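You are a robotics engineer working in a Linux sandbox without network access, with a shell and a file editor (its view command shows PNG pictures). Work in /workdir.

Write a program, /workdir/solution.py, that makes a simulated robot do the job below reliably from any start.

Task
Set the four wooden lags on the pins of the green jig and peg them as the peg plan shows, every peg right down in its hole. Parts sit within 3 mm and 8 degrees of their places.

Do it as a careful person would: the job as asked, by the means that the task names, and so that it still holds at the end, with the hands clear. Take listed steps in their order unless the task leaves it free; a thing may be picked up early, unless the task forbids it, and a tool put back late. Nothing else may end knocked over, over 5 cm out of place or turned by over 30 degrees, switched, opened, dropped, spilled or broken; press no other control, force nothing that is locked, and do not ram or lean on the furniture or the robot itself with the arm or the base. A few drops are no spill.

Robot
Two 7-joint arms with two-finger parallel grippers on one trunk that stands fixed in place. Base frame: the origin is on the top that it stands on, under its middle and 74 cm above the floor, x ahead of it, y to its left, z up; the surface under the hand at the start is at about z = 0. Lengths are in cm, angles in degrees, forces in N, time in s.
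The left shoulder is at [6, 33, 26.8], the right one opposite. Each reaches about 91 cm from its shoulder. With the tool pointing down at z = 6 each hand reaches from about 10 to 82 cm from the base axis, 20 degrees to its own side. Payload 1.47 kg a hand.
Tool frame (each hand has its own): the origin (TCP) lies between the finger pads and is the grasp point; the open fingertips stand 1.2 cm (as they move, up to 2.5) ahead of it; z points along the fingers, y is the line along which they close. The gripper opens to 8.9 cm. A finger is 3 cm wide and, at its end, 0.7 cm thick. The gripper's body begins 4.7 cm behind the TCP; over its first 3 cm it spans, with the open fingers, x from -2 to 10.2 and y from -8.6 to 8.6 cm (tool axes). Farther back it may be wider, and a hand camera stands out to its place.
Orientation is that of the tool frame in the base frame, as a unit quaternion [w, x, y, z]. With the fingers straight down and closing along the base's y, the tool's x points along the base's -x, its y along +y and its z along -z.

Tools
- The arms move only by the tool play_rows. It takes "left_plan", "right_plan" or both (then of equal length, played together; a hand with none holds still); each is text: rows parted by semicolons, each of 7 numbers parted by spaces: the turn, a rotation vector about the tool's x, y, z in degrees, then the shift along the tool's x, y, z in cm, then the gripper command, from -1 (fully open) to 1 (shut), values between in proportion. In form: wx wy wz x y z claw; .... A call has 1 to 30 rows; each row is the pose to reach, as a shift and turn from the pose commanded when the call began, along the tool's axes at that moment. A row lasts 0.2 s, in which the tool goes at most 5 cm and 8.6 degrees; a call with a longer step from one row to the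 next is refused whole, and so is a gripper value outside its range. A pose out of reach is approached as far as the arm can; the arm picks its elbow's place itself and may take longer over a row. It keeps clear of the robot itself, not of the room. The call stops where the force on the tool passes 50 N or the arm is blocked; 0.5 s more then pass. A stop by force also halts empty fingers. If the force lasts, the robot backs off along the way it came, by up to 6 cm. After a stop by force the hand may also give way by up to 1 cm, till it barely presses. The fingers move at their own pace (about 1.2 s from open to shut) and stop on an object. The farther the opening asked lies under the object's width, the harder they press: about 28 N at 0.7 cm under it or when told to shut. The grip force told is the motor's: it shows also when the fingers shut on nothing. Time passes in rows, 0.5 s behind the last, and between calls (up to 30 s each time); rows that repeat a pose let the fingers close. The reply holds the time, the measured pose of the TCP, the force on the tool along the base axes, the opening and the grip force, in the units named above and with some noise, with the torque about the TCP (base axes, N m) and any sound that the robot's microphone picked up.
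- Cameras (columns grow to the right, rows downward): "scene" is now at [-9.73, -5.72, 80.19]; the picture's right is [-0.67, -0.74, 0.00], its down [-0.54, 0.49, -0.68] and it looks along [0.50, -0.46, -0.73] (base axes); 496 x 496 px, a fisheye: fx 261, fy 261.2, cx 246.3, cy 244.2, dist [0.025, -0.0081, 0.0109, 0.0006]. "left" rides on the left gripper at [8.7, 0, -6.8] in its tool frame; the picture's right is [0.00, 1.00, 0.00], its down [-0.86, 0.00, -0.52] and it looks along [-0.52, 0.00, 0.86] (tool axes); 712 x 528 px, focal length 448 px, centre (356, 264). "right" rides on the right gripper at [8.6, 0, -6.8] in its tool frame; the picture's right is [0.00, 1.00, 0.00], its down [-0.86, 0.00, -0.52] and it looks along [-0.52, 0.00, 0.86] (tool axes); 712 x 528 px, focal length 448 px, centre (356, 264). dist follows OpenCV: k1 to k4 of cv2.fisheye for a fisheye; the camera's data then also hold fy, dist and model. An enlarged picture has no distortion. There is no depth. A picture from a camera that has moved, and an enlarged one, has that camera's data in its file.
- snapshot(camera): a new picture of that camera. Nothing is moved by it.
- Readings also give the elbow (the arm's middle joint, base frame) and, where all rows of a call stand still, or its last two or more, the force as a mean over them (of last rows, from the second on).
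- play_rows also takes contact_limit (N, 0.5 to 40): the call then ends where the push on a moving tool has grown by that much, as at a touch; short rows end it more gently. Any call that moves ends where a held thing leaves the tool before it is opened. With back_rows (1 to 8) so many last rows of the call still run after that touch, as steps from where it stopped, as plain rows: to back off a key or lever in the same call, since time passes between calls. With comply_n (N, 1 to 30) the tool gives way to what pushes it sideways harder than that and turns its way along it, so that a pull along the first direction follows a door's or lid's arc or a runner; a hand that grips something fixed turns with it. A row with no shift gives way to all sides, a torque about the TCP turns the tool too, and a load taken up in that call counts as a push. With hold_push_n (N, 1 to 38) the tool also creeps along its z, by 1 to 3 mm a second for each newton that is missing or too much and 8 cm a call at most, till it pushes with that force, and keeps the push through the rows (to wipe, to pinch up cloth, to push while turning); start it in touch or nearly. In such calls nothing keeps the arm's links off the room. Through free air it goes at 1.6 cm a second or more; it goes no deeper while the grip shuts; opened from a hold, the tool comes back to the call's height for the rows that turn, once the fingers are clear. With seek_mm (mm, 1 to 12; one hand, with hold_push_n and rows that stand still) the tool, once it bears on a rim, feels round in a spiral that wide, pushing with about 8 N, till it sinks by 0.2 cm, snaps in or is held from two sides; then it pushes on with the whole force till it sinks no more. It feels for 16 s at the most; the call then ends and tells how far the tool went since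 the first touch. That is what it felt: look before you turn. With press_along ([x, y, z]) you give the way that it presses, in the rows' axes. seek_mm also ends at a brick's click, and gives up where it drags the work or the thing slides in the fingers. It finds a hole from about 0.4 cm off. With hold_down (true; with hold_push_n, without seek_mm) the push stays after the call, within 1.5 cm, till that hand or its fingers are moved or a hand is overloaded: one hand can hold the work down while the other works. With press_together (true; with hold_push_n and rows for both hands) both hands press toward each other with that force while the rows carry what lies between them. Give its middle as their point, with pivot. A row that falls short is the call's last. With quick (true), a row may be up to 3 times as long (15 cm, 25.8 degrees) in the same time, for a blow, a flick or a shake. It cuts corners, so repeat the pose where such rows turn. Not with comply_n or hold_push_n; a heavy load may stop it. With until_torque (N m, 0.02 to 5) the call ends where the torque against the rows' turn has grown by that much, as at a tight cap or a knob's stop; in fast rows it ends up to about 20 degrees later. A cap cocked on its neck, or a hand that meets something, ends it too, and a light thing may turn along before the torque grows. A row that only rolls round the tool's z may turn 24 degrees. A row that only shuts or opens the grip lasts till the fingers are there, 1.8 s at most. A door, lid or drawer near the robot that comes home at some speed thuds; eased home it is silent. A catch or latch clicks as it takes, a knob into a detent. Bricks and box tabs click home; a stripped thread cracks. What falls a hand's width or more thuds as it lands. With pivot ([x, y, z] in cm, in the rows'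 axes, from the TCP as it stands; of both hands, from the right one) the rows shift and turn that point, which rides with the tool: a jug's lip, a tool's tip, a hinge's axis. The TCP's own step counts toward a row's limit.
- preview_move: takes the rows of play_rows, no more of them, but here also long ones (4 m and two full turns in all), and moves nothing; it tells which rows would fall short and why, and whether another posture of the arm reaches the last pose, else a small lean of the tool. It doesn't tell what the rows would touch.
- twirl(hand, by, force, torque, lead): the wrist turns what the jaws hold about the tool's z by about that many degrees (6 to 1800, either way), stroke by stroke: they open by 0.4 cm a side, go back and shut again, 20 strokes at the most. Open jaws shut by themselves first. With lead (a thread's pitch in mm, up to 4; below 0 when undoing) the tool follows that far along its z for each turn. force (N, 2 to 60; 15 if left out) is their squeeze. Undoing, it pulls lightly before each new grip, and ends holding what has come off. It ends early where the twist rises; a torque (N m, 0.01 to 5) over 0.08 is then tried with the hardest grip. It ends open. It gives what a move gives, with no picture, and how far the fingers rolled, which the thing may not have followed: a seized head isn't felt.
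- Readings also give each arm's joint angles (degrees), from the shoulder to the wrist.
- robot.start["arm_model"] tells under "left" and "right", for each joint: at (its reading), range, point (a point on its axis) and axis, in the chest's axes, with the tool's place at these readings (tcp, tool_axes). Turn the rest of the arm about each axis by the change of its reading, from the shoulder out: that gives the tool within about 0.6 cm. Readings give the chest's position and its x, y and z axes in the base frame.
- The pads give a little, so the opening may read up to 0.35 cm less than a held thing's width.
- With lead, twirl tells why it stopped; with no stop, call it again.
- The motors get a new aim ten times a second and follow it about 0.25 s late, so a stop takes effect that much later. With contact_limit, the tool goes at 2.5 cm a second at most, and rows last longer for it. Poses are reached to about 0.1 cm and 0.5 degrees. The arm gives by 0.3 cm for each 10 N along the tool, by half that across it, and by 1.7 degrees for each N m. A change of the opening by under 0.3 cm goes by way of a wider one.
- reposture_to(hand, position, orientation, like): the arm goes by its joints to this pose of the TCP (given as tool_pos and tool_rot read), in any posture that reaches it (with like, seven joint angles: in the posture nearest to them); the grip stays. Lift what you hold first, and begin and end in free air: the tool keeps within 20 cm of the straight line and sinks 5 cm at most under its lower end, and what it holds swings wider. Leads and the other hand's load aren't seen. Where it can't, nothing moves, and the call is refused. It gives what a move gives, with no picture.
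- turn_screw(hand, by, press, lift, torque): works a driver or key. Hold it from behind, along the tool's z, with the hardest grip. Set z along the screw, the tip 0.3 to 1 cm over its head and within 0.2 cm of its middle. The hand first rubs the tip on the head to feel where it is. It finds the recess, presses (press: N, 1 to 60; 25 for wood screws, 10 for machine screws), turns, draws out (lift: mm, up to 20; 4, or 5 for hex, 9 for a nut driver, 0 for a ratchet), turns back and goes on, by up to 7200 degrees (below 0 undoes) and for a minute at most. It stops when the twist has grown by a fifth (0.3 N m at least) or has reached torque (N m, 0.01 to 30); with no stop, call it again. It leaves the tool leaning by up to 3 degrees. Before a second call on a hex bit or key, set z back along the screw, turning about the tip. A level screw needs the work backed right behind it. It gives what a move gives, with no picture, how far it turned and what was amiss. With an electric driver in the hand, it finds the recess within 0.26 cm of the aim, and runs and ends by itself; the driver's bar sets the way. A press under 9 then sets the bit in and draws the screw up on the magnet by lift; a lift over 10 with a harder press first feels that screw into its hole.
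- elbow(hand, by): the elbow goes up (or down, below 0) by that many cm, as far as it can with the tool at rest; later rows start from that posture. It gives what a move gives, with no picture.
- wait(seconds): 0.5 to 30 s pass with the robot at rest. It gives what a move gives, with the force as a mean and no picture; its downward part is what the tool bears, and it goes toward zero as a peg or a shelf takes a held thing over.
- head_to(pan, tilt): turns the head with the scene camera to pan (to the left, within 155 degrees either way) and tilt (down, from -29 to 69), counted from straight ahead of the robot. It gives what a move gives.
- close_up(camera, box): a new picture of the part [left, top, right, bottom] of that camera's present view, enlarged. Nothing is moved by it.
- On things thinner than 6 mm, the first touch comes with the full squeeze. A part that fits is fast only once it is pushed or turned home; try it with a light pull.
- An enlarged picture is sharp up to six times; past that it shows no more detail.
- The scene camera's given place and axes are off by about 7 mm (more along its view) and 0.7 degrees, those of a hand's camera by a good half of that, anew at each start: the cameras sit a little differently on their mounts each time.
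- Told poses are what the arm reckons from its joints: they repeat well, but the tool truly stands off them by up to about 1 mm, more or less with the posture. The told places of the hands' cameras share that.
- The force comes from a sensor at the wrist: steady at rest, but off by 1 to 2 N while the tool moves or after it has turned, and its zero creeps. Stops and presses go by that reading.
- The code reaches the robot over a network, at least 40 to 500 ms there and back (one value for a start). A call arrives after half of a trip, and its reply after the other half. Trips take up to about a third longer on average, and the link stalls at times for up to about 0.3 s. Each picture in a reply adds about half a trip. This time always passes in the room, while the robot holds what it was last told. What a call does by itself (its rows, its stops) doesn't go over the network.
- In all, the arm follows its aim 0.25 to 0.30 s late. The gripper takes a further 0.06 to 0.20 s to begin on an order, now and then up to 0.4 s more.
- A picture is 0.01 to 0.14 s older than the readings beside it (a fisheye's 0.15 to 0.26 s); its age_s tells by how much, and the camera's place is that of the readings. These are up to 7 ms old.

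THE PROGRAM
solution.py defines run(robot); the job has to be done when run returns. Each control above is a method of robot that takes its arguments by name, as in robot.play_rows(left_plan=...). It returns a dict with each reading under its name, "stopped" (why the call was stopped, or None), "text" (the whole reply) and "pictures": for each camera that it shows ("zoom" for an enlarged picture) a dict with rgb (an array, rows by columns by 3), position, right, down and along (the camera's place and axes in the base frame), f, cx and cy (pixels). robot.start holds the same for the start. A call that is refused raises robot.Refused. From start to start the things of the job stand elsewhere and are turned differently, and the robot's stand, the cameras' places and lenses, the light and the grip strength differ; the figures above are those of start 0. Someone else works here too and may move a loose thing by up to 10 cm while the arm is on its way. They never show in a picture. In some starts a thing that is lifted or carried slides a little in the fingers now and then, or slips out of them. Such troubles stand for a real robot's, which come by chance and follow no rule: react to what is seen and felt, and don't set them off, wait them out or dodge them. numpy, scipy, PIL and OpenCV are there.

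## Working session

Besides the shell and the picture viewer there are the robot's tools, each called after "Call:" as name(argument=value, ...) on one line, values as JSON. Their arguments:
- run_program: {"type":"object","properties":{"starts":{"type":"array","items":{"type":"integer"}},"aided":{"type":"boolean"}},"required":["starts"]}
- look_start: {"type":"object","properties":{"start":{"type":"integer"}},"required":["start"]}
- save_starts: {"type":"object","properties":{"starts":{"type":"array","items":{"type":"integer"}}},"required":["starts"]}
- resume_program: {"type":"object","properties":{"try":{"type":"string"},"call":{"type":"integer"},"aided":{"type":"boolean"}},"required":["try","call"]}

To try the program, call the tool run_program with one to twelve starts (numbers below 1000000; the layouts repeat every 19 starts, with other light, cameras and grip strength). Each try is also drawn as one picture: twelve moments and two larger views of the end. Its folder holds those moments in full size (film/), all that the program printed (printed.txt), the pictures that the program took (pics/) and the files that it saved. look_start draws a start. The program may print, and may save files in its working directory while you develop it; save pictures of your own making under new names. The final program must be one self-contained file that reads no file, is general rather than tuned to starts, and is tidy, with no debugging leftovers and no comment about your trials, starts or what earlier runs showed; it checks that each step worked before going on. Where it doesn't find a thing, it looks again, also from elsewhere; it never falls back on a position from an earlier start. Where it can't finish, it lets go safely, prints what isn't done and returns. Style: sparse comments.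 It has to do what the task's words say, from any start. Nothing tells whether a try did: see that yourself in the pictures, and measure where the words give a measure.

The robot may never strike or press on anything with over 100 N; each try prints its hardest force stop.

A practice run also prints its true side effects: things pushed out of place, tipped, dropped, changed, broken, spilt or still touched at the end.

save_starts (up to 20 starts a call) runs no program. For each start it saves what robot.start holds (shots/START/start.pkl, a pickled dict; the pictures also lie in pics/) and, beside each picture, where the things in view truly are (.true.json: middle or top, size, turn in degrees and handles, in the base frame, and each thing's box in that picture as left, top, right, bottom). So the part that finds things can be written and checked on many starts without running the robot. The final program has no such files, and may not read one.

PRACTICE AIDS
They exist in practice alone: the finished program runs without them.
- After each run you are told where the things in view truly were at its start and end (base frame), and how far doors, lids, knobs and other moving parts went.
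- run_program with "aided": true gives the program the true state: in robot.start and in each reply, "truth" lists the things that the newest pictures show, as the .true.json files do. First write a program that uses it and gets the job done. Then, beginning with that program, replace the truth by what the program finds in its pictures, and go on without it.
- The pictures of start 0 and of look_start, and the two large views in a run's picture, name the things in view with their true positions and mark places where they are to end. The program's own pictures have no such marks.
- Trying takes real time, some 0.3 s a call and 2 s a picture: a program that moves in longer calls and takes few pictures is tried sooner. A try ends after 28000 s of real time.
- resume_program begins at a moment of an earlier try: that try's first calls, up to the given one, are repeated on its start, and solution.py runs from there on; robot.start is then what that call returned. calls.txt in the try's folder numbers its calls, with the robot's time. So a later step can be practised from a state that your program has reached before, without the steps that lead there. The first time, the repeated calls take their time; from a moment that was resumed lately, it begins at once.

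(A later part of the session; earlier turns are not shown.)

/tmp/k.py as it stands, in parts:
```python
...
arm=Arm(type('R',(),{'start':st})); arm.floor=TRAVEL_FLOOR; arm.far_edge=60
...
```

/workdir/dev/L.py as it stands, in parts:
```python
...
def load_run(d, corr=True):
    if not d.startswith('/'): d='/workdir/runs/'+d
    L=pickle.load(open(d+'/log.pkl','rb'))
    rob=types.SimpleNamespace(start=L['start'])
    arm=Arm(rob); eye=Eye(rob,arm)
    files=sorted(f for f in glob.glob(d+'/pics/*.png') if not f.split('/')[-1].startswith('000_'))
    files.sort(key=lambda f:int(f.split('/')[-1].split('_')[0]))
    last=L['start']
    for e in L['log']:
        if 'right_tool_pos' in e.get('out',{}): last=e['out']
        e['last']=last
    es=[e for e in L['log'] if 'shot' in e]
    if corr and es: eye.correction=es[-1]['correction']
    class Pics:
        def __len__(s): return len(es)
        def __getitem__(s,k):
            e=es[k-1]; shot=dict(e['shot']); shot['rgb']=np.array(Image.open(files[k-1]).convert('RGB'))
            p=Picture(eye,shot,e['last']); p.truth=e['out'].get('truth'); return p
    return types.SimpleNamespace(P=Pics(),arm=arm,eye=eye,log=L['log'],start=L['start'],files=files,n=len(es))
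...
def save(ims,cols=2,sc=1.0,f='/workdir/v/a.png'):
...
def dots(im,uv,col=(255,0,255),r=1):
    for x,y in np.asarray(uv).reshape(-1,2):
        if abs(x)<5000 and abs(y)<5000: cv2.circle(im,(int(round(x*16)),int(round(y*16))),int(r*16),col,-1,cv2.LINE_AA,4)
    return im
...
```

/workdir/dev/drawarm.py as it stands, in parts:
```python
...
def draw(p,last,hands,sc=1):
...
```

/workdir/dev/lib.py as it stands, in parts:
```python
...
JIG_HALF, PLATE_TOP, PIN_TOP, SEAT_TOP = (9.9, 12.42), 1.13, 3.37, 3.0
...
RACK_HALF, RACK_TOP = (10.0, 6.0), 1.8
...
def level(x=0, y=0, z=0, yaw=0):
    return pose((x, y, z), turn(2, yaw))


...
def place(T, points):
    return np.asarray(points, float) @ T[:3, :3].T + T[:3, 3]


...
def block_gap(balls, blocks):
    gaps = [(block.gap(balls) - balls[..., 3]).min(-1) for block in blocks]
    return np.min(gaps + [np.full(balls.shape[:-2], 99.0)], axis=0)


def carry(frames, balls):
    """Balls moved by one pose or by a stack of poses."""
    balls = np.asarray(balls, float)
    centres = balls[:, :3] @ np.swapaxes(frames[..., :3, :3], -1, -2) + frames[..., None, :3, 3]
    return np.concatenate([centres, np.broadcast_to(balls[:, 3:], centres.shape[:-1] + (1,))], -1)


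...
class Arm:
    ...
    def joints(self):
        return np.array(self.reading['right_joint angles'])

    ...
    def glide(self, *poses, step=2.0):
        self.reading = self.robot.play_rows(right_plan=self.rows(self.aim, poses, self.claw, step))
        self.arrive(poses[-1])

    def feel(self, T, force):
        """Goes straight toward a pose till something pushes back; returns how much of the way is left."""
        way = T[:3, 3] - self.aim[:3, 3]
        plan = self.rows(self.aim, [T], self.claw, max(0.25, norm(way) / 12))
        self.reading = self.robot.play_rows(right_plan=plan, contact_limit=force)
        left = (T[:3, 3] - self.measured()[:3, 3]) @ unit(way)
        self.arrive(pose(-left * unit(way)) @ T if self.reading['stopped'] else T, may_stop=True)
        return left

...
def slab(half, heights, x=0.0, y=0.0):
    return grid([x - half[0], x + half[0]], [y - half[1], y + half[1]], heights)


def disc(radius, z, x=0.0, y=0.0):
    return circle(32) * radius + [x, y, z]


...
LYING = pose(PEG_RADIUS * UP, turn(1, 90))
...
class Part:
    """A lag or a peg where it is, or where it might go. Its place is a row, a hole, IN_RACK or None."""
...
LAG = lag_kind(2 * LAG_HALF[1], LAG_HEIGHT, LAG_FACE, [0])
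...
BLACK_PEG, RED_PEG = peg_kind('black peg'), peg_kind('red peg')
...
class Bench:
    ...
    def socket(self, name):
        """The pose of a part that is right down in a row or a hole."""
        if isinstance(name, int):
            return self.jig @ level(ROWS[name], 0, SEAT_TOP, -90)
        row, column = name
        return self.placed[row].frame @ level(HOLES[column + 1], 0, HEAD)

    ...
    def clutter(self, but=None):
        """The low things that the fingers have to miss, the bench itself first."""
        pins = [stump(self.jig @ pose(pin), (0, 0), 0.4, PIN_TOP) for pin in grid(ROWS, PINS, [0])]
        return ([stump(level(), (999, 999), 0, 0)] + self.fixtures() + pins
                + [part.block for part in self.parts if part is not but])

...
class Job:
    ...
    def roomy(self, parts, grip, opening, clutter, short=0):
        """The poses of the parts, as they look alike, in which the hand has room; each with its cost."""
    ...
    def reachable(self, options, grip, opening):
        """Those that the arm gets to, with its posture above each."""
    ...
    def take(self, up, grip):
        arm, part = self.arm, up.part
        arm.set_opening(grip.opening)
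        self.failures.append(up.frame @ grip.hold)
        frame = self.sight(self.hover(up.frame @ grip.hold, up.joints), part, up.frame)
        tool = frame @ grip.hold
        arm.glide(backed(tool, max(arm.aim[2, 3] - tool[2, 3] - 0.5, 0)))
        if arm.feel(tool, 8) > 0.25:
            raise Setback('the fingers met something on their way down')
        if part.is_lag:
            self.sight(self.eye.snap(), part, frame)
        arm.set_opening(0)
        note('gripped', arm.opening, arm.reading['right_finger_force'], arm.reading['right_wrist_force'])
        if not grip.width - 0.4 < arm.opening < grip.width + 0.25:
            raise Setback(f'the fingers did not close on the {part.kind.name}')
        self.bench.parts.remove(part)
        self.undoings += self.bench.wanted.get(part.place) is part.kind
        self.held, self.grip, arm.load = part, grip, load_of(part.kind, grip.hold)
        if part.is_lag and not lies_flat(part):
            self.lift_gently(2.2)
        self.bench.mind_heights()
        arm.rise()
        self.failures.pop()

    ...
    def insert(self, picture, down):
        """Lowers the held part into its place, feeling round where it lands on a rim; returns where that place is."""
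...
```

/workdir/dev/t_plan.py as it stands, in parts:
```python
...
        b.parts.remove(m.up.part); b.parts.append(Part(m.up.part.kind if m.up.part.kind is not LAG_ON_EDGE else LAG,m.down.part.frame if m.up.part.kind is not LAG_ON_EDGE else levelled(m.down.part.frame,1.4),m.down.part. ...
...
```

Call:
run_program(starts=[1,2,4,7], aided=true)

```text
start 1: the program ran to its end; ended at 1095 s after 677 calls; force stops 0; side effects: none; picture: runs/017_start1/film.png
truly, at the start (base frame, cm): dobby lag middle [11.2, -11.0, 0.7], turned -98.0 degrees; black peg middle [13.0, -50.5, 2.2], turned -90.0 degrees; black peg middle [13.0, -54.5, 2.2], turned -90.0 degrees; black peg middle [13.0, -58.5, 2.2], turned -90.0 degrees; red peg middle [29.0, -54.5, 2.2], turned -90.0 degrees; dobby lag middle [18.9, -6.2, 0.7], turned -87.0 degrees; black peg middle [17.0, -50.5, 2.2], turned -90.0 degrees; black peg middle [17.0, -54.5, 2.2], turned -90.0 degrees; black peg middle [17.0, -58.5, 2.2], turned -90.0 degrees; dobby lag middle [24.6, -4.2, 0.7], turned -89.0 degrees; black peg middle [21.0, -50.5, 2.2], turned -90.0 degrees; black peg middle [21.0, -54.5, 2.2], turned -90.0 degrees; black peg middle [21.0, -58.5, 2.2], turned -90.0 degrees; dobby lag middle [30.5, -5.8, 0.7], turned -94.0 degrees; black peg middle [25.0, -50.5, 2.2], turned -90.0 degrees; black peg middle [25.0, -54.5, 2.2], turned -90.0 degrees
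truly, at the end (base frame, cm): dobby lag middle [29.3, -33.0, 2.3], turned -90.0 degrees; black peg middle [16.6, -26.1, 3.4], turned -10.0 degrees; black peg middle [29.3, -37.6, 3.4], turned -116.0 degrees; black peg middle [29.3, -33.0, 3.4], turned -21.0 degrees; red peg middle [16.7, -39.9, 3.4], turned -85.0 degrees; dobby lag middle [20.9, -33.0, 2.3], turned -90.0 degrees; black peg middle [16.7, -28.4, 3.4], turned -60.0 degrees; black peg middle [20.9, -28.4, 3.4], turned -20.0 degrees; black peg middle [25.2, -30.7, 3.4], turned -50.0 degrees; dobby lag middle [16.7, -33.0, 2.3], turned -90.0 degrees; black peg middle [25.9, -47.1, 0.7], turned -60.0 degrees; black peg middle [20.8, -30.7, 3.4], turned -70.0 degrees; black peg middle [25.1, -33.1, 3.4], turned -14.0 degrees; dobby lag middle [25.1, -33.0, 2.3], turned -90.0 degrees; black peg middle [16.7, -35.3, 3.4], turned -120.0 degrees; black peg middle [20.8, -37.6, 3.4], turned -70.0 degrees
Setback: the part slipped out of the fingers.
Setback: the part slipped out of the fingers.
Setback: the part slipped out of the fingers.
Setback: the part slipped out of the fingers.
Setback: the part slipped out of the fingers.
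Setback: the fingers met something on their way down.
Not done: hole 1 of lag 4.

start 2: the program ran to its end; ended at 997 s after 533 calls; force stops 0; side effects: none; picture: runs/017_start2/film.png
truly, at the start (base frame, cm): dobby lag middle [8.0, -5.2, 0.7], turned -94.0 degrees; black peg middle [13.0, -45.5, 2.2], turned -90.0 degrees; black peg middle [13.0, -49.5, 2.2], turned -90.0 degrees; black peg middle [13.0, -53.5, 2.2], turned -90.0 degrees; red peg middle [29.0, -49.5, 2.2], turned -90.0 degrees; dobby lag middle [18.1, -0.2, 0.7], turned -95.0 degrees; black peg middle [17.0, -45.5, 2.2], turned -90.0 degrees; black peg middle [17.0, -49.5, 2.2], turned -90.0 degrees; black peg middle [17.0, -53.5, 2.2], turned -90.0 degrees; dobby lag middle [23.9, -2.4, 0.7], turned -89.0 degrees; black peg middle [21.0, -45.5, 2.2], turned -90.0 degrees; black peg middle [21.0, -49.5, 2.2], turned -90.0 degrees; black peg middle [21.0, -53.5, 2.2], turned -90.0 degrees; dobby lag middle [29.5, 2.5, 0.7], turned -89.0 degrees; black peg middle [25.0, -45.5, 2.2], turned -90.0 degrees; black peg middle [25.0, -49.5, 2.2], turned -90.0 degrees
truly, at the end (base frame, cm): dobby lag middle [25.1, -27.9, 2.3], turned -90.0 degrees; black peg middle [21.0, -32.5, 3.4], turned -30.0 degrees; black peg middle [29.3, -32.6, 3.4], turned -81.0 degrees; black peg middle [29.4, -28.0, 3.4], turned -20.0 degrees; red peg middle [16.7, -34.9, 3.4], turned -140.0 degrees; dobby lag middle [20.9, -28.0, 2.3], turned -90.0 degrees; black peg middle [16.7, -23.5, 3.4], turned -20.0 degrees; black peg middle [25.1, -30.3, 3.4], turned -32.0 degrees; black peg middle [25.1, -25.6, 3.4], turned -10.0 degrees; dobby lag middle [16.7, -28.0, 2.3], turned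 -90.0 degrees; black peg middle [16.7, -21.2, 3.4], turned -125.0 degrees; black peg middle [21.0, -23.3, 3.4], turned -30.0 degrees; black peg middle [25.2, -27.9, 3.4], turned -70.0 degrees; dobby lag middle [29.3, -28.0, 2.3], turned -90.0 degrees; black peg middle [16.8, -30.3, 3.4], turned -120.0 degrees; black peg middle [21.0, -25.6, 3.4], turned -60.0 degrees
truly, parts that move: mailer right front ear turns from 90 (shut) to 0 (open) degrees: -0 at the start, -0 to -0 on the way, -0 at the end
Setback: the part slipped out of the fingers.
Setback: the part slipped out of the fingers.
Setback: the part slipped out of the fingers.
Setback: the part slipped out of the fingers.
Setback: the part slipped out of the fingers.
All lags are on their pins and pegged as the plan shows.

start 4: the program ran to its end; ended at 648 s after 408 calls; force stops 0; side effects: none; picture: runs/017_start4/film.png
truly, at the start (base frame, cm): dobby lag middle [13.0, -11.3, 0.7], turned -87.0 degrees; black peg middle [13.0, -60.5, 2.2], turned -90.0 degrees; black peg middle [13.0, -64.5, 2.2], turned -90.0 degrees; black peg middle [13.0, -68.5, 2.2], turned -90.0 degrees; red peg middle [29.0, -64.5, 2.2], turned -90.0 degrees; dobby lag middle [18.0, -16.5, 0.7], turned -90.0 degrees; black peg middle [17.0, -60.5, 2.2], turned -90.0 degrees; black peg middle [17.0, -64.5, 2.2], turned -90.0 degrees; black peg middle [17.0, -68.5, 2.2], turned -90.0 degrees; dobby lag middle [24.2, -15.4, 0.7], turned -84.0 degrees; black peg middle [21.0, -60.5, 2.2], turned -90.0 degrees; black peg middle [21.0, -64.5, 2.2], turned -90.0 degrees; black peg middle [21.0, -68.5, 2.2], turned -90.0 degrees; dobby lag middle [35.0, -13.0, 0.7], turned -110.0 degrees;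 black peg middle [25.0, -60.5, 2.2], turned -90.0 degrees; black peg middle [25.0, -64.5, 2.2], turned -90.0 degrees
truly, at the end (base frame, cm): dobby lag middle [29.3, -42.9, 2.3], turned -90.0 degrees; black peg middle [20.9, -38.4, 3.4], turned -30.0 degrees; black peg middle [25.1, -43.0, 3.4], turned -50.0 degrees; black peg middle [29.3, -42.9, 3.4], turned -70.0 degrees; dobby lag middle [25.1, -42.9, 2.3], turned 90.0 degrees; black peg middle [20.9, -47.6, 3.4], turned -60.0 degrees; black peg middle [29.3, -36.0, 3.4], turned -50.0 degrees; dobby lag middle [20.9, -43.0, 2.3], turned 90.0 degrees; black peg middle [25.1, -40.7, 3.4], turned -30.0 degrees; black peg middle [25.1, -45.2, 3.4], turned -39.0 degrees; dobby lag middle [16.7, -43.0, 2.3], turned -90.0 degrees; black peg middle [20.9, -40.7, 3.4], turned -20.0 degrees; black peg middle [34.0, -47.8, 0.7], turned 15.0 degrees; peg plan middle [46.2, -52.1, 13.3], turned -101.0 degrees; crank handle middle [12.0, -79.1, 2.7], turned -90.0 degrees; brass thumb nut middle [6.0, -89.5, 0.8], turned -90.0 degrees
truly, parts that move: mailer right side turns from 90 (shut) to 0 (open) degrees: 0 at the start, 0 to 0 on the way, 0 at the end; mailer inner wall turns from 90 (shut) to 0 (open) degrees: 0 at the start, 0 to 0 on the way, 0 at the end
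Setback: the part slipped out of the fingers.
Setback: the fingers met something on their way down.
Setback: the part slipped out of the fingers.
Setback: the part slipped out of the fingers.
Not done: hole 6 of lag 4.

start 7: the program ran to its end; ended at 691 s after 422 calls; force stops 0; side effects: none; picture: runs/017_start7/film.png
truly, at the start (base frame, cm): dobby lag middle [11.5, -12.2, 0.7], turned -83.0 degrees; black peg middle [13.0, -60.5, 2.2], turned -90.0 degrees; black peg middle [13.0, -64.5, 2.2], turned -90.0 degrees; black peg middle [8.8, -55.7, 1.7], turned 33.0 degrees; red peg middle [29.0, -64.5, 2.2], turned -90.0 degrees; dobby lag middle [18.4, -12.5, 0.7], turned -86.0 degrees; black peg middle [17.0, -60.5, 2.2], turned -90.0 degrees; black peg middle [17.0, -64.5, 2.2], turned -90.0 degrees; black peg middle [17.0, -68.5, 2.2], turned -90.0 degrees; dobby lag middle [25.6, -17.7, 0.7], turned -91.0 degrees; black peg middle [21.0, -60.5, 2.2], turned -90.0 degrees; black peg middle [21.0, -64.5, 2.2], turned -90.0 degrees; black peg middle [21.0, -68.5, 2.2], turned -90.0 degrees; dobby lag middle [35.6, -13.3, 0.7], turned -117.0 degrees; black peg middle [25.0, -60.5, 2.2], turned -90.0 degrees; black peg middle [25.0, -64.5, 2.2], turned -90.0 degrees
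truly, at the end (base frame, cm): dobby lag middle [25.1, -43.0, 2.3], turned -90.0 degrees; black peg middle [25.1, -43.0, 3.4], turned -51.0 degrees; red peg middle [16.6, -49.9, 3.4], turned -71.0 degrees; dobby lag middle [20.8, -43.0, 2.3], turned 90.0 degrees; black peg middle [15.6, -56.7, 0.7], turned -106.0 degrees; black peg middle [20.9, -47.6, 3.4], turned -70.0 degrees; black peg middle [28.3, -57.6, 0.7], turned -85.0 degrees; dobby lag middle [16.7, -43.0, 2.3], turned 90.0 degrees; black peg middle [25.0, -40.7, 3.4], turned -60.0 degrees; black peg middle [25.0, -45.3, 3.4], turned -40.0 degrees; dobby lag middle [29.3, -43.0, 2.3], turned -90.0 degrees; black peg middle [20.9, -38.4, 3.4], turned -37.0 degrees; black peg middle [20.8, -40.7, 3.4], turned -20.0 degrees; peg plan middle [47.9, -52.0, 13.3], turned -104.0 degrees; crank handle middle [12.0, -79.1, 2.7], turned -90.0 degrees; brass thumb nut middle [6.0, -89.5, 0.8], turned -90.0 degrees
truly, parts that move: mailer right side turns from 90 (shut) to 0 (open) degrees: 0 at the start, 0 to 0 on the way, 0 at the end; mailer right front ear turns from 90 (shut) to 0 (open) degrees: -0 at the start, -0 to -0 on the way, -0 at the end; mailer inner wall turns from 90 (shut) to 0 (open) degrees: 0 at the start, 0 to 0 on the way, 0 at the end; mailer wall top turns from 90 (shut) to 0 (open) degrees: -0 at the start, -0 to -0 on the way, -0 at the end; mailer front wall turns from 90 (shut) to 0 (open) degrees: -0 at the start, -0 to -0 on the way, -0 at the end
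Setback: the part slipped out of the fingers.
Setback: the part slipped out of the fingers.
Setback: the part slipped out of the fingers.
Setback: the part slipped out of the fingers.
Not done: hole 4 of lag 4, hole 6 of lag 4.
```

```bash
cd /workdir; cat > dev/ev.sh <<'E'
#!/bin/bash
grep -E "MOVE|STOCK|SETBACK|INJECT|\] peg |REFUSED|ERROR" runs/$1/notes.txt | grep -vE "MOVE .* 2.15\] -> \(|MOVE lag .* 0.7 \] -> [0-3]" | sed -E 's/ +/ /g; s/\[ /[/g' | cut -c1-${2:-150}
E
for s in 1 4 7 2; do echo == $s; bash dev/ev.sh 017_start$s | tail -n +2; done
```

```text
== 1
[58s c29 p11] INJECT lag [18.33 -20.35 12.32]
[61s c31 p11] SETBACK the part slipped out of the fingers
[94s c53 p21] STOCK 0 l[11.3 -11. 0.7]t0 l[18.7 -26.5 2.2]t2 l[19. -6.2 0.7]t0 l[24.6 -4.1 0.7]t0 rack 13 undone 17
[94s c53 p21] MOVE lag [18.71 -26.55 2.19] -> 3 [29.35 -33.02 2.3 ] cost 2.52 grip 0.50 [-0.61 0. 1.71] [28. -22. -1. 164. -36. 61. 142.]
[210s c131 p42] INJECT peg [19.26 -42.78 10.73]
[213s c133 p42] SETBACK the part slipped out of the fingers
[238s c149 p49] peg 0.19 0.11 0.98016024 0.11 [26. -47.1 0.69] 92.74
[238s c149 p49] STOCK 0 b[26. -47.1 0.7]t90 rack 12 undone 13
[294s c185 p56] INJECT peg [21.35 -42.08 10.91]
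[297s c187 p56] SETBACK the part slipped out of the fingers
[324s c203 p63] peg 0.20 0.12 0.9818645 0.11 [25.99 -47.11 0.69] 91.46
[341s c211 p66] peg 0.40 0.22 0.99556464 0.22 [20.09 -41.59 4.55] 0.57
[341s c211 p66] STOCK 0 b[26. -47.1 0.7]t90 r[20.1 -41.6 4.7]t0 rack 9 undone 11
[341s c211 p66] MOVE red peg [20.09 -41.59 4.65] -> (0, 6) [16.69 -39.87 3.35] cost 0.89 grip 0 [-0.71 0. 1.21] [-50. -32. -9. 166. 9. 78. -160.]
[462s c290 p82] INJECT peg [18.55 -51.12 10.65]
[465s c292 p82] SETBACK the part slipped out of the fingers
[490s c308 p89] peg 0.20 0.12 0.9739034 0.11 [25.99 -47.1 0.73] 92.51
[506s c315 p92] peg 0.26 0.16 0.9302302 0.15 [12.85 -46.24 0.57] 91.94
[506s c315 p92] STOCK 0 b[26. -47.1 0.6]t90 b[12.9 -46.2 0.6]t90 rack 4 undone 6
[526s c323 p93] INJECT peg [27.48 -41.31 10.94]
[529s c325 p93] SETBACK the part slipped out of the fingers
[552s c341 p100] peg 0.19 0.12 0.96615624 0.11 [25.99 -47.1 0.7 ] 91.22
[569s c348 p103] peg 0.26 0.17 0.98486614 0.17 [12.88 -46.24 0.59] 89.81
[586s c356 p106] peg 0.26 0.11 0.9861228 0.11 [27.19 -39.79 3.82] 177.86
[586s c356 p106] STOCK 0 b[26. -47.1 0.6]t90 b[12.9 -46.2 0.7]t90 b[27.2 -39.8 3.6]t180 rack 3 undone 6
[586s c356 p106] MOVE lag [25.18 -32.99 2.3 ] -> None [24. -11.54 0.7 ] cost 5.59 grip 0.50 [-0.61 0. 1.71] [-28. -0. 63. 141. 21. 70. -158.]
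[647s c389 p117] peg 0.22 0.13 0.9589558 0.12 [25.99 -47.07 0.68] 91.75
[656s c395 p120] peg 0.27 0.19 0.96353835 0.18 [12.87 -46.25 0.64] 89.49
[665s c401 p123] peg 0.23 0.11 0.9172103 0.10 [27.26 -39.79 3.79] 178.77
[665s c401 p123] STOCK 0 l[23.9 -11.5 0.7]t0 b[26. -47.1 0.7]t90 b[12.9 -46.3 0.6]t90 b[27.2 -39.8 3.6]t180 rack 3 undone 7
[665s c401 p123] MOVE lag [29.38 -33.06 2.3 ] -> None [25. -0.08 0.7 ] cost 4.34 grip 0.00 [-0.1 0. 1.7] [50. 6. 0. 132. 22. 61. -144.]
[719s c434 p134] peg 0.22 0.12 0.9674258 0.12 [25.98 -47.11 0.62] 92.56
[728s c440 p137] peg 0.27 0.18 0.965292 0.18 [12.86 -46.25 0.6 ] 89.50
[739s c447 p140] peg 0.18 0.10 0.82264215 0.08 [27.23 -39.83 2.78] 2.37
[739s c447 p140] STOCK 0 l[25. 0. 0.7]t0 l[23.9 -11.4 0.7]t0 b[26. -47.1 0.6]t90 b[12.9 -46.2 0.6]t90 b[27.2 -39.8 2.8]t0 rack 3 undone 8
[739s c447 p140] MOVE black peg [27.22 -39.8 2.78] -> in the rack [29.05 -54.58 2.15] cost 4.32 grip 0 [-0.71 0. 1.21] [-57. -3. -5. 144. 32. 63. -144
[795s c484 p149] SETBACK the fingers met something on their way down
[825s c502 p157] peg 0.21 0.13 0.9899089 0.12 [25.98 -47.1 0.7 ] 92.24
[841s c509 p160] peg 0.26 0.16 0.94535 0.15 [12.87 -46.27 0.64] 87.06
[841s c509 p160] STOCK 0 l[32.3 -8.8 0.7]t0 b[26. -47.1 0.7]t90 b[12.9 -46.3 0.7]t90 rack 4 undone 7
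[952s c583 p177] MOVE black peg [12.87 -46.27 0.65] -> None [29.85 -12.6 0.65] cost 16.48 grip 12.17 [-2.23 -0.51 -1.65] [7. -3. 6. 152. 52. 60. -146.
[996s c613 p186] peg 0.23 0.13 0.9836847 0.13 [25.98 -47.13 0.63] 93.73
[1008s c620 p189] peg 0.27 0.18 0.98646444 0.18 [30.06 -12.78 0.67] 92.00
[1008s c620 p189] STOCK 0 b[26. -47.1 0.6]t90 b[30.1 -12.8 0.7]t90 rack 0 undone 2
[1008s c620 p189] MOVE black peg [30.06 -12.78 0.65] -> (3, 5) [29.37 -37.53 3.35] cost 7.97 grip 6 [-2.21 0. 0.17] [33. -15. 3. 166. -50. 67. 152.]
[1056s c649 p199] peg 0.23 0.14 0.96383315 0.13 [25.98 -47.08 0.72] 91.61
[1056s c649 p199] STOCK 0 b[26. -47.1 0.7]t90 rack 0 undone 1
[1075s c663 p206] peg 0.22 0.13 0.98433036 0.13 [25.99 -47.09 0.57] 92.37
[1075s c663 p206] STOCK 0 b[26. -47.1 0.6]t90 rack 0 undone 1
[1095s c677 p213] peg 0.22 0.13 0.9829952 0.13 [26.01 -47.11 0.61] 92.71
[1095s c677 p213] STOCK 0 b[26. -47.1 0.7]t90 rack 0 undone 1
== 4
[59s c29 p11] INJECT lag [38.48 -21.98 16.15]
[62s c31 p11] SETBACK the part slipped out of the fingers
[77s c42 p16] STOCK 0 l[18.1 -16.5 0.7]t0 l[13.1 -11.3 0.7]t0 l[24.2 -15.4 0.7]t0 l[34. -21.3 0.7]t0 rack 13 undone 17
[105s c62 p21] REFUSED reposture_to it found no way there; nothing moved
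[107s c64 p21] REFUSED reposture_to it found no way there; nothing moved
[109s c66 p21] REFUSED reposture_to it found no way there; nothing moved
[110s c68 p21] REFUSED reposture_to it found no way there; nothing moved
[115s c72 p22] SETBACK the fingers met something on their way down
[132s c84 p27] STOCK 0 l[13.1 -11.3 0.7]t0 l[18.1 -16.5 0.7]t0 l[24.2 -15.4 0.7]t0 rack 13 undone 16
[201s c121 p37] MOVE lag [13.1 -11.3 0.7] -> 3 [29.32 -42.95 2.3 ] cost 3.64 grip 0.00 [-0.1 0. 1.7] [-4. -34. -3. 173. -39. 46. 112.]
[269s c162 p46] INJECT peg [20.9 -59.21 10.6 ]
[272s c164 p46] SETBACK the part slipped out of the fingers
[293s c180 p53] peg 0.30 0.15 0.79766446 0.12 [21.51 -59.16 3.36] 0.78
[293s c180 p53] STOCK 0 b[21.5 -59.2 3.4]t0 rack 11 undone 12
[293s c180 p53] MOVE black peg [21.51 -59.16 3.44] -> (0, 4) [16.72 -45.25 3.35] cost 0.91 grip 0 [-0.71 0. 1.21] [-72. -26. -4. 165. 18. 72. -156.]
[499s c315 p81] INJECT peg [31.55 -43.39 10.98]
[503s c317 p81] SETBACK the part slipped out of the fingers
[529s c333 p88] peg 0.21 0.12 0.8690203 0.11 [33.94 -47.77 0.61] 89.31
[529s c333 p88] STOCK 0 b[33.9 -47.8 0.6]t90 rack 2 undone 3
[604s c380 p101] peg 0.24 0.15 0.84773856 0.13 [33.96 -47.75 0.6 ] 90.46
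[604s c380 p101] STOCK 0 b[34. -47.8 0.7]t90 rack 0 undone 1
[626s c394 p108] peg 0.24 0.15 0.8164058 0.12 [34. -47.77 0.7 ] 90.64
[626s c394 p108] STOCK 0 b[34. -47.8 0.7]t90 rack 0 undone 1
[648s c408 p115] peg 0.25 0.15 0.84327155 0.13 [34. -47.76 0.68] 90.22
[648s c408 p115] STOCK 0 b[34. -47.8 0.7]t90 rack 0 undone 1
== 7
[45s c25 p12] STOCK 0 l[11.6 -12.3 0.7]t0 l[18.4 -12.5 0.7]t0 l[25.6 -17.7 0.7]t0 l[35.5 -13.3 0.7]t0 b[8.8 -55.7 1.6]t0 rack 12 undone 17
[67s c35 p14] INJECT lag [37.26 -32.1 18.65]
[70s c37 p14] SETBACK the part slipped out of the fingers
[110s c62 p26] peg 0.38 0.19 0.9164965 0.17 [8.8 -55.68 1.66] 0.53
[110s c62 p26] STOCK 0 l[25.6 -17.7 0.7]t0 l[40.4 -33. 0.7]t0 l[18.4 -12.5 0.7]t0 l[11.6 -12.3 0.7]t0 b[8.8 -55.7 1.7]t0 rack 12 undone 17
[239s c135 p46] MOVE black peg [8.79 -55.68 1.66] -> (0, 1) [16.68 -38.41 3.35] cost 1.47 grip 0 [-0.71 0. 1.21] [-25. -31. 20. 167. -2. 76. 160.]
[277s c158 p50] INJECT peg [20.07 -41.27 11.18]
[280s c160 p50] SETBACK the part slipped out of the fingers
[302s c176 p57] peg 0.08 0.03 0.16123705 0.00 [33.36 -51.18 1.64] 65.16
[317s c183 p60] peg 0.31 0.17 0.94951373 0.16 [19.96 -40.38 4.62] 1.53
[317s c183 p60] STOCK 0 b[20. -40.4 4.6]t0 rack 11 undone 12
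[317s c183 p60] MOVE black peg [19.98 -40.38 4.64] -> (1, 1) [20.84 -38.38 3.35] cost 0.39 grip 0 [-0.71 0. 1.21] [-45. -29. -3. 164. 17. 75. -156.]
[378s c220 p67] INJECT peg [18.56 -55.77 10.5 ]
[380s c222 p67] SETBACK the part slipped out of the fingers
[406s c238 p74] peg 0.24 0.16 0.6877537 0.11 [15.59 -56.72 0.7 ] 91.89
[406s c238 p74] STOCK 0 b[15.6 -56.7 0.7]t90 rack 9 undone 10
[586s c358 p99] INJECT peg [26.02 -56.93 11.53]
[589s c360 p99] SETBACK the part slipped out of the fingers
[610s c376 p106] peg 0.25 0.17 0.67836505 0.11 [15.59 -56.7 0.69] 91.08
[626s c382 p109] peg 0.19 0.09 0.7368119 0.07 [28.36 -57.77 1.09] 76.51
[626s c382 p109] STOCK 0 b[15.6 -56.7 0.7]t90 b[28.4 -57.8 0.9]t77 rack 0 undone 2
[648s c396 p116] peg 0.29 0.20 0.8064756 0.16 [15.62 -56.72 0.67] 90.49
[659s c402 p119] peg 0.27 0.20 0.7320903 0.14 [28.37 -57.59 0.67] 86.73
[659s c402 p119] STOCK 0 b[15.6 -56.7 0.6]t90 b[28.4 -57.6 0.6]t90 rack 0 undone 2
[679s c416 p126] peg 0.29 0.21 0.7806955 0.16 [15.62 -56.71 0.67] 89.98
[691s c422 p129] peg 0.24 0.17 0.7152683 0.12 [28.37 -57.58 0.68] 88.61
[691s c422 p129] STOCK 0 b[15.6 -56.7 0.7]t90 b[28.4 -57.6 0.7]t90 rack 0 undone 2
== 2
[56s c28 p11] INJECT lag [26.32 -2.99 13.46]
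[60s c30 p11] SETBACK the part slipped out of the fingers
[87s c48 p18] STOCK 0 l[8.1 -5.3 0.7]t0 l[23.9 -2.4 0.7]t0 l[18.2 -0.2 0.7]t0 l[30. -5. 1.3]t3 rack 13 undone 17
[87s c48 p18] MOVE lag [30.04 -5.04 1.31] -> 3 [29.3 -28.03 2.3 ] cost 0.78 grip 0.00 [-0.1 0. 1.7] [26. -24. 4. 164. -24. 56. 136.]
[270s c153 p45] INJECT peg [23.93 -36.05 10.63]
[274s c155 p45] SETBACK the part slipped out of the fingers
[305s c172 p52] peg 0.23 0.07 0.99790865 0.07 [23.03 -33.34 2.01] 92.17
[305s c172 p52] STOCK 0 b[23. -33.3 1.8]t90 rack 10 undone 11
[305s c172 p52] MOVE lag [20.93 -28.05 2.3 ] -> None [19. 2.72 0.7 ] cost 6.57 grip 0.50 [-0.61 0. 1.71] [83. 16. -0. 120. -21. 74. 154.]
[376s c204 p63] peg 0.21 0.10 0.9946124 0.10 [23.01 -33.34 2.05] 88.29
[376s c204 p63] STOCK 0 l[19. 2.7 0.7]t0 b[23. -33.3 1.9]t90 rack 10 undone 12
[376s c204 p63] MOVE black peg [23.01 -33.34 1.87] -> None [33.64 -1.7 0.65] cost 14.99 grip 11.00 [-1.97 0.95 -1.65] [41. 3. 8. 140. -1. 37. 50.]
[399s c212 p64] INJECT peg [34.91 -8.99 10.66]
[403s c214 p64] SETBACK the part slipped out of the fingers
[455s c241 p76] peg 0.34 0.21 0.9539733 0.20 [35.01 -12.13 0.62] 89.83
[455s c241 p76] STOCK 0 l[19.1 2.7 0.7]t0 b[35. -12.1 0.6]t90 rack 10 undone 12
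[485s c258 p81] MOVE black peg [35.01 -12.13 0.64] -> (0, 0) [16.72 -21.17 3.35] cost 9.48 grip 6 [-2.26 0. -0. ] [126. 16. -53. 143. -7. 85. 162.]
[653s c352 p100] INJECT peg [25.64 -34.22 10.61]
[656s c354 p100] SETBACK the part slipped out of the fingers
[679s c370 p107] peg 0.23 0.16 0.97512674 0.15 [25.82 -31.78 3.69] 91.96
[679s c370 p107] STOCK 0 b[25.8 -31.8 3.7]t90 rack 4 undone 5
[679s c370 p107] MOVE black peg [25.82 -31.79 3.65] -> None [30.43 -5.53 0.65] cost 11.92 grip 11.00 [-1.97 0.95 -1.65] [38. -2. 8. 143. 10. 46. -142.
[737s c398 p116] peg 0.35 0.22 0.9992716 0.22 [30.47 -5.49 0.65] 91.54
[737s c398 p116] STOCK 0 b[30.5 -5.5 0.6]t90 rack 4 undone 5
[737s c398 p116] MOVE black peg [30.47 -5.49 0.65] -> (3, 5) [29.3 -32.66 3.35] cost 7.83 grip 6 [-2.21 0. 0.17] [-43. -15. -4. 167. 48. 67. -152.]
[784s c421 p120] INJECT peg [26.71 -32.3 10.68]
[788s c423 p120] SETBACK the part slipped out of the fingers
[818s c439 p127] peg 0.34 0.21 0.94923234 0.20 [36.46 -28.77 0.67] 91.25
[818s c439 p127] STOCK 0 b[36.5 -28.8 0.7]t90 rack 3 undone 4
[897s c481 p136] MOVE black peg [36.46 -28.77 0.65] -> None [13.93 -6.68 0.65] cost 11.47 grip 9.73 [-2.26 0. -0.67] [61. -14. -3. 157. 23. 52. -138.]
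[956s c513 p145] peg 0.32 0.20 0.99289817 0.19 [13.89 -6.91 0.62] 90.61
[956s c513 p145] STOCK 0 b[13.9 -6.9 0.6]t90 rack 0 undone 1
[956s c513 p145] MOVE black peg [13.89 -6.91 0.65] -> (3, 0) [29.33 -21.16 3.35] cost 7.88 grip 6 [-2.21 0. 0.17] [24. -2. 41. 153. -42. 71. 154.]
[996s c533 p150] STOCK 0 rack 0 undone 0
```

```bash
cd /workdir; cat dev/t_plan.py; grep -B7 -A2 "met something" runs/017_start4/notes.txt runs/017_start1/notes.txt | cut -d/ -f2- | cut -c1-220
```

```text
import os; os.environ['OMP_NUM_THREADS']=os.environ['OPENBLAS_NUM_THREADS']='1'
import sys,glob,re,time; sys.path.insert(0,'dev')
from L import *
from multiprocessing import Pool
RUNS={0:'010',1:'010',**{k:'012' for k in range(2,12)},12:'013',13:'013',14:'013',16:'013',15:'014',17:'014',18:'014'}
def setup(s):
    f=f'/tmp/bench{s}.pkl'
    R=load_run(f'{RUNS[s]}_start{s}',corr=False)
    job=Job(R.arm.robot); job.eye=job.bench.eye=R.eye; b=job.bench; arm=job.arm
    arm.robot.play_rows=lambda **k: R.log[0]['out']; arm.park_left()
    it=iter(range(1,R.n+1)); R.eye.look=lambda *a,**k: R.P[next(it)]
    pics=b.get_bearings()
    for p in pics[::-1]:
        for g in lags_by_holes(p):
            if lies_flat(g) and not any(same_lag(l.frame,g.frame) for l in b.lags): b.parts.append(g)
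    for k,fr in enumerate(b.rack_sockets()):
        if k not in (12,14): b.parts.append(Part(RED_PEG if k==13 else BLACK_PEG,fr,IN_RACK))
    return job
def play(job,n=24):
    b=job.bench; out=''
    for _ in range(n):
        t0=time.process_time(); m=job.next_move(); dt=time.process_time()-t0
        if m is None: break
        out+=f" {str(m.down.part.place).replace(' ','')}:{m.cost:.0f}g{m.grip.cost:.0f}"+(f'[{dt:.0f}s]' if dt>1.5 else '')
        b.parts.remove(m.up.part); b.parts.append(Part(m.up.part.kind if m.up.part.kind is not LAG_ON_EDGE else LAG,m.down.part.frame if m.up.part.kind is not LAG_ON_EDGE else levelled(m.down.part.frame,1.4),m.down.part.place))
    return out+f' undone {b.undone()}'
def one(s):
    job=setup(s); return f'{s} jy{job.bench.jig[1,3]:.0f} lags{len(job.bench.lags)}'+play(job)
if __name__=='__main__':
    with Pool(2) as P:
        for s in P.imap(one,[int(a) for a in sys.argv[1:]] or range(19)): print(s,flush=True)
017_start4/notes.txt-[103s c60 p21] seat 0 0.98 0.06 0.00
017_start4/notes.txt-[103s c60 p21] MOVE lag [ 24.24 -15.39   0.7 ] -> 1 [ 20.92 -42.98   2.3 ] cost 3.50 grip 0.00 [-0.1  0.   1.7] [ -52.  -32.    0.  168.   17.   65. -152.]
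017_start4/notes.txt-[105s c62 p21] REFUSED reposture_to it found no way there; nothing moved
017_start4/notes.txt-[107s c64 p21] REFUSED reposture_to it found no way there; nothing moved
017_start4/notes.txt-[109s c66 p21] REFUSED reposture_to it found no way there; nothing moved
017_start4/notes.txt-[110s c68 p21] REFUSED reposture_to it found no way there; nothing moved
017_start4/notes.txt-[112s c70 p22] sight 1.00 [-0.09  0.    0.  ]
017_start4/notes.txt:[115s c72 p22] SETBACK the fingers met something on their way down
017_start4/notes.txt-[123s c78 p24] seat 0 0.96 0.08 0.20
017_start4/notes.txt-[123s c78 p24] seat 1 0.09 0.46 -0.06
--
017_start1/notes.txt-[779s c472 p146] mark 0.67 [-0.    0.    0.06]
017_start1/notes.txt-[780s c474 p147] held 0.99 [-0.    0.   -0.   -0.   -0.02 -0.01]
017_start1/notes.txt-[780s c474 p147] mark 0.69 [ 0.04 -0.03  0.04]
017_start1/notes.txt-[785s c476 p147] down -0.03 [-0.7, -0.3, 0.3]
017_start1/notes.txt-[787s c479 p148] seat 2 0.98 0.10 0.04
017_start1/notes.txt-[787s c479 p148] MOVE lag [ 23.86 -11.4    0.7 ] -> 3 [ 29.35 -33.02   2.3 ] cost 1.27 grip 0.00 [-0.1  0.   1.7] [ -21.  -30.    1.  168.   30.   54. -130.]
017_start1/notes.txt-[791s c482 p149] sight 1.00 [ 0.08 -0.1   0.  ]
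017_start1/notes.txt:[795s c484 p149] SETBACK the fingers met something on their way down
017_start1/notes.txt-[803s c490 p151] seat 0 0.69 0.07 0.18
017_start1/notes.txt-[803s c490 p151] seat 1 0.77 0.06 0.18
```

```bash
cd /workdir; cat > dev/t_a.py <<'E'
import sys; sys.path.insert(0,'dev')
from L import *
for name,cs in (('017_start4',range(61,73)),('017_start1',range(481,485))):
    R=load_run(name)
    for c in cs:
        e=R.log[c-1]; l=e['last']; print(c,e['name'],'REF' if 'refused' in e else '',np.round(e['kw'].get('like',[])),l['right_joint angles'],l['right_tool_pos'],l['right_wrist_force'],l['stopped'])
import collections
C=collections.Counter()
for d in sorted(glob.glob('runs/01[5-7]*')):
    R=load_run(d.split('/')[1])
    for a,e in zip(R.log,R.log[1:]):
        if e['kw'].get('contact_limit'):
            o=e['out']; way=norm(np.array(e['kw']['right_plan'].split(';')[-1].split(),float)[3:6]); went=norm(np.subtract(o['right_tool_pos'],a['last']['right_tool_pos']))
            C[e['kw']['contact_limit'],bool(o['stopped'])]+=1
            if o['stopped'] and (e['kw']['contact_limit']==8 or went<0.5): print(d,e['n'],e['kw']['contact_limit'],round(way,2),round(went,2),a['last']['right_wrist_force'],o['right_wrist_force'],o['stopped'][:150])
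print(C)
E
python3 dev/t_a.py
```

```text
61 play_rows  [] [-62.2, -14.3, -5.8, 159.4, 14.1, 75.3, -166.1] [16.68, -43.9, 9.62] [0.0, 0.3, -0.3] None
62 reposture_to REF [  20.  -39.   14.  177.   52.   41. -104.] [-62.2, -14.3, -5.8, 159.4, 14.1, 75.3, -166.1] [16.68, -43.9, 9.62] [0.0, 0.3, -0.3] None
63 reposture_to  [ -21.  -27.    4.  168.   33.   58. -135.] [-19.0, -26.4, 2.4, 168.5, 31.9, 57.5, -134.0] [27.38, -30.56, 8.72] [0.0, -0.4, -0.7] None
64 reposture_to REF [  20.  -39.   14.  177.   52.   41. -104.] [-19.0, -26.4, 2.4, 168.5, 31.9, 57.5, -134.0] [27.38, -30.56, 8.72] [0.0, -0.4, -0.7] None
65 reposture_to  [   1.  -33.    8.  173.   42.   49. -119.] [0.2, -32.6, 8.7, 173.0, 42.1, 49.4, -119.1] [27.21, -22.33, 8.72] [0.1, -0.3, -0.9] None
66 reposture_to REF [  20.  -39.   14.  177.   52.   41. -104.] [0.2, -32.6, 8.7, 173.0, 42.1, 49.4, -119.1] [27.21, -22.33, 8.72] [0.1, -0.3, -0.9] None
67 reposture_to  [   5.  -27.    6.  168.   41.   47. -116.] [5.9, -26.8, 4.8, 167.7, 40.0, 47.0, -115.4] [29.85, -20.95, 9.74] [-0.2, -0.2, -1.0] None
68 reposture_to REF [  27.  -38.    6.  178.   46.   37. -100.] [5.9, -26.8, 4.8, 167.7, 40.0, 47.0, -115.4] [29.85, -20.95, 9.74] [-0.2, -0.2, -1.0] None
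69 reposture_to  [   7.  -41.   28.  176.   61.   48. -110.] [6.1, -41.8, 29.6, 176.1, 61.2, 49.1, -110.2] [24.19, -15.52, 8.88] [0.1, -0.2, -0.8] None
70 snapshot  [] [6.1, -41.8, 29.6, 176.1, 61.2, 49.1, -110.2] [24.19, -15.52, 8.88] [0.1, -0.2, -0.8] None
71 play_rows  [] [11.7, -38.7, 24.2, 176.7, 59.2, 44.3, -109.2] [24.22, -15.47, 8.41] [0.3, -0.3, -0.8] None
72 play_rows  [] [15.2, -32.6, 22.6, 176.9, 62.7, 38.2, -112.6] [24.15, -15.46, 6.8] [0.2, 0.0, 0.0] None
481 reposture_to  [  49.   -7.  -10.  149.   17.   58. -152.] [46.0, -6.9, -6.9, 149.2, 17.3, 58.7, -152.4] [23.95, -11.4, 8.9] [-0.4, -1.6, 0.9] None
482 snapshot  [] [46.0, -6.9, -6.9, 149.2, 17.3, 58.7, -152.4] [23.95, -11.4, 8.9] [-0.4, -1.6, 0.9] None
483 play_rows  [] [45.9, -6.3, -7.0, 149.5, 17.6, 58.0, -153.0] [24.05, -11.56, 8.45] [0.1, -2.0, 0.8] None
484 play_rows  [] [46.0, 1.1, -6.3, 150.5, 21.0, 50.2, -156.8] [24.08, -11.47, 4.28] [-0.4, 0.0, 1.6] stopped in row 13 (right hand): the force on the tool changed by as much as was asked; the commanded pose now lies on the row's line, as far along as the tool got
runs/017_start1 484 8 5.29 4.17 [0.1, -2.0, 0.8] [-0.4, 0.0, 1.6] stopped in row 13 (right hand): the force on the tool changed by as much as was asked; the commanded pose now lies on the row's line, as far along as 
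runs/017_start1 589 8 5.54 5.33 [0.2, 0.2, 0.0] [-0.7, -0.2, 1.0] stopped in row 13 (right hand): the force on the tool changed by as much as was asked; the commanded pose now lies on the row's line, as far along as 
Counter({(8, False): 296, (6, True): 239, (18, False): 19, (5, True): 19, (8, True): 2, (6, False): 1})
```

```bash
cd /workdir; sed -i 's/any(same_lag(l.frame,g.frame) for l in b.lags)/any(same_lag(p,l,g) for l in b.lags)/' dev/t_plan.py; cat > dev/t_mc.py <<'E'
from t_plan import *
import matplotlib; matplotlib.use('Agg'); import matplotlib.pyplot as plt
def state(s,npegs=6):
    job=setup(s); b=job.bench
    b.parts=[p for p in b.parts if not p.is_lag]
    for r in range(4): b.parts.append(Part(LAG,b.socket(r),r))
    play(job,npegs); return job
def feasible(job,peg):
    cl=job.bench.clutter(peg)+job.arm.tall_things
    for g in peg.kind.grips:
        ups=job.roomy([peg],g,g.opening,cl)
        if ups and job.reachable(ups,g,g.opening): return g.cost
    if hasattr(job,'plan_push') and job.plan_push(peg) is not None: return 99
    return None
def mc(s):
    job=state(s); b=job.bench; rng=np.random.default_rng(s); out=[]; cl=b.clutter()
    while len(out)<450:
        x,y=rng.uniform(-15,15),rng.uniform(-31,16)
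        for z in (0,PLATE_TOP,RACK_TOP,SEAT_TOP):
            f=b.jig@level(x,y,z,rng.uniform(0,360))@level(1.3)@LYING
            balls=carry(f,BLACK_PEG.balls)
            if block_gap(balls,cl+job.arm.stands)>-0.02 and block_gap(balls[1:2],cl)<0.02 and (z or block_gap(balls,cl[1:])<2.5):
                p=Part(BLACK_PEG,f); out.append((f,feasible(job,p))); break
    return [(k.frame,k.half,k.radius) for k in cl[1:]+job.arm.stands[:2]],out
if __name__=='__main__':
    fig,axs=plt.subplots(1,2,figsize=(13,10))
    with Pool(2) as P:
        for ax,(cl,out) in zip(axs,P.map(mc,[int(a) for a in sys.argv[1:]])):
            for f,h,r in cl:
                q=place(f,disc(r,0) if r else slab(h,[0])[[0,1,3,2,0]]); ax.plot(*q[:,:2].T,'k',lw=.7)
            for f,c in out:
                q=place(f,[[0,0,0],[0,0,-3.3]]); col='r' if c is None else 'g' if c<9 else 'c' if c<11 else 'b' if c<90 else 'orange'
                ax.plot(*q[:,:2].T,col,lw=1.5 if c is None else .6); ax.plot(*q[0,:2],'.',color=col,ms=4)
            ax.set_aspect(1); ax.set_xlim(4,42); print(np.mean([c is None for _,c in out]))
    plt.tight_layout(); plt.savefig('v/a.png',dpi=90)
E
time python3 dev/t_mc.py 4 2
```

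```text
Traceback (most recent call last):
  File "/workdir/dev/t_mc.py", line 2, in <module>
    import matplotlib; matplotlib.use('Agg'); import matplotlib.pyplot as plt
    ^^^^^^^^^^^^^^^^^
ModuleNotFoundError: No module named 'matplotlib'

real	0m0.370s
user	0m0.317s
sys	0m0.044s
```

View /workdir/v/a.png

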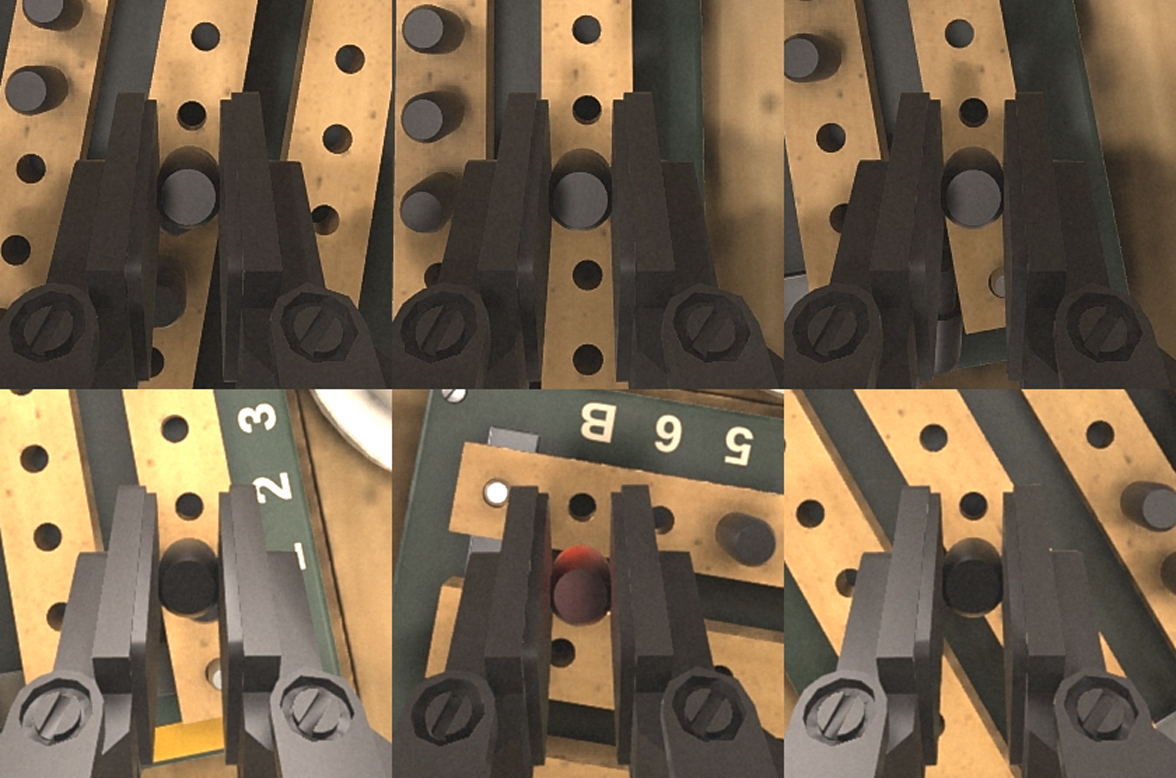

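```bash
cd /workdir; python3 - <<'E'
s=open('dev/t_mc.py').read()
s=s.replace("import matplotlib; matplotlib.use('Agg'); import matplotlib.pyplot as plt\n","")
s=s[:s.index("if __name__")]+'''def draw(cl,out):
    im=np.full((1000,640,3),255,np.uint8); y0=cl[0][0][1,3]+18
    px=lambda q:np.int32(np.c_[(q[:,0]-6)*19,(y0-q[:,1])*19])
    for f,h,r in cl:
        cv2.polylines(im,[px(place(f,disc(r,0) if r else slab(h,[0])[[0,1,3,2,0]]))],True,(0,0,0),1,cv2.LINE_AA)
    for f,c in out:
        q=px(place(f,[[0,0,0],[0,0,-3.3]])); col=(255,0,0) if c is None else (0,170,0) if c<9 else (0,190,190) if c<11 else (0,0,255) if c<90 else (255,160,0)
        cv2.polylines(im,[q],False,col,2 if c is None else 1,cv2.LINE_AA); dots(im,q[:1],col,3)
    print(np.mean([c is None for _,c in out])); return im
if __name__=='__main__':
    with Pool(2) as P: save([draw(*r) for r in P.map(mc,[int(a) for a in sys.argv[1:]])])
'''
open('dev/t_mc.py','w').write(s)
E
time python3 dev/t_mc.py 4 2
```

```text
0.27111111111111114
0.2911111111111111
real	0m45.436s
user	1m29.488s
sys	0m0.212s
```

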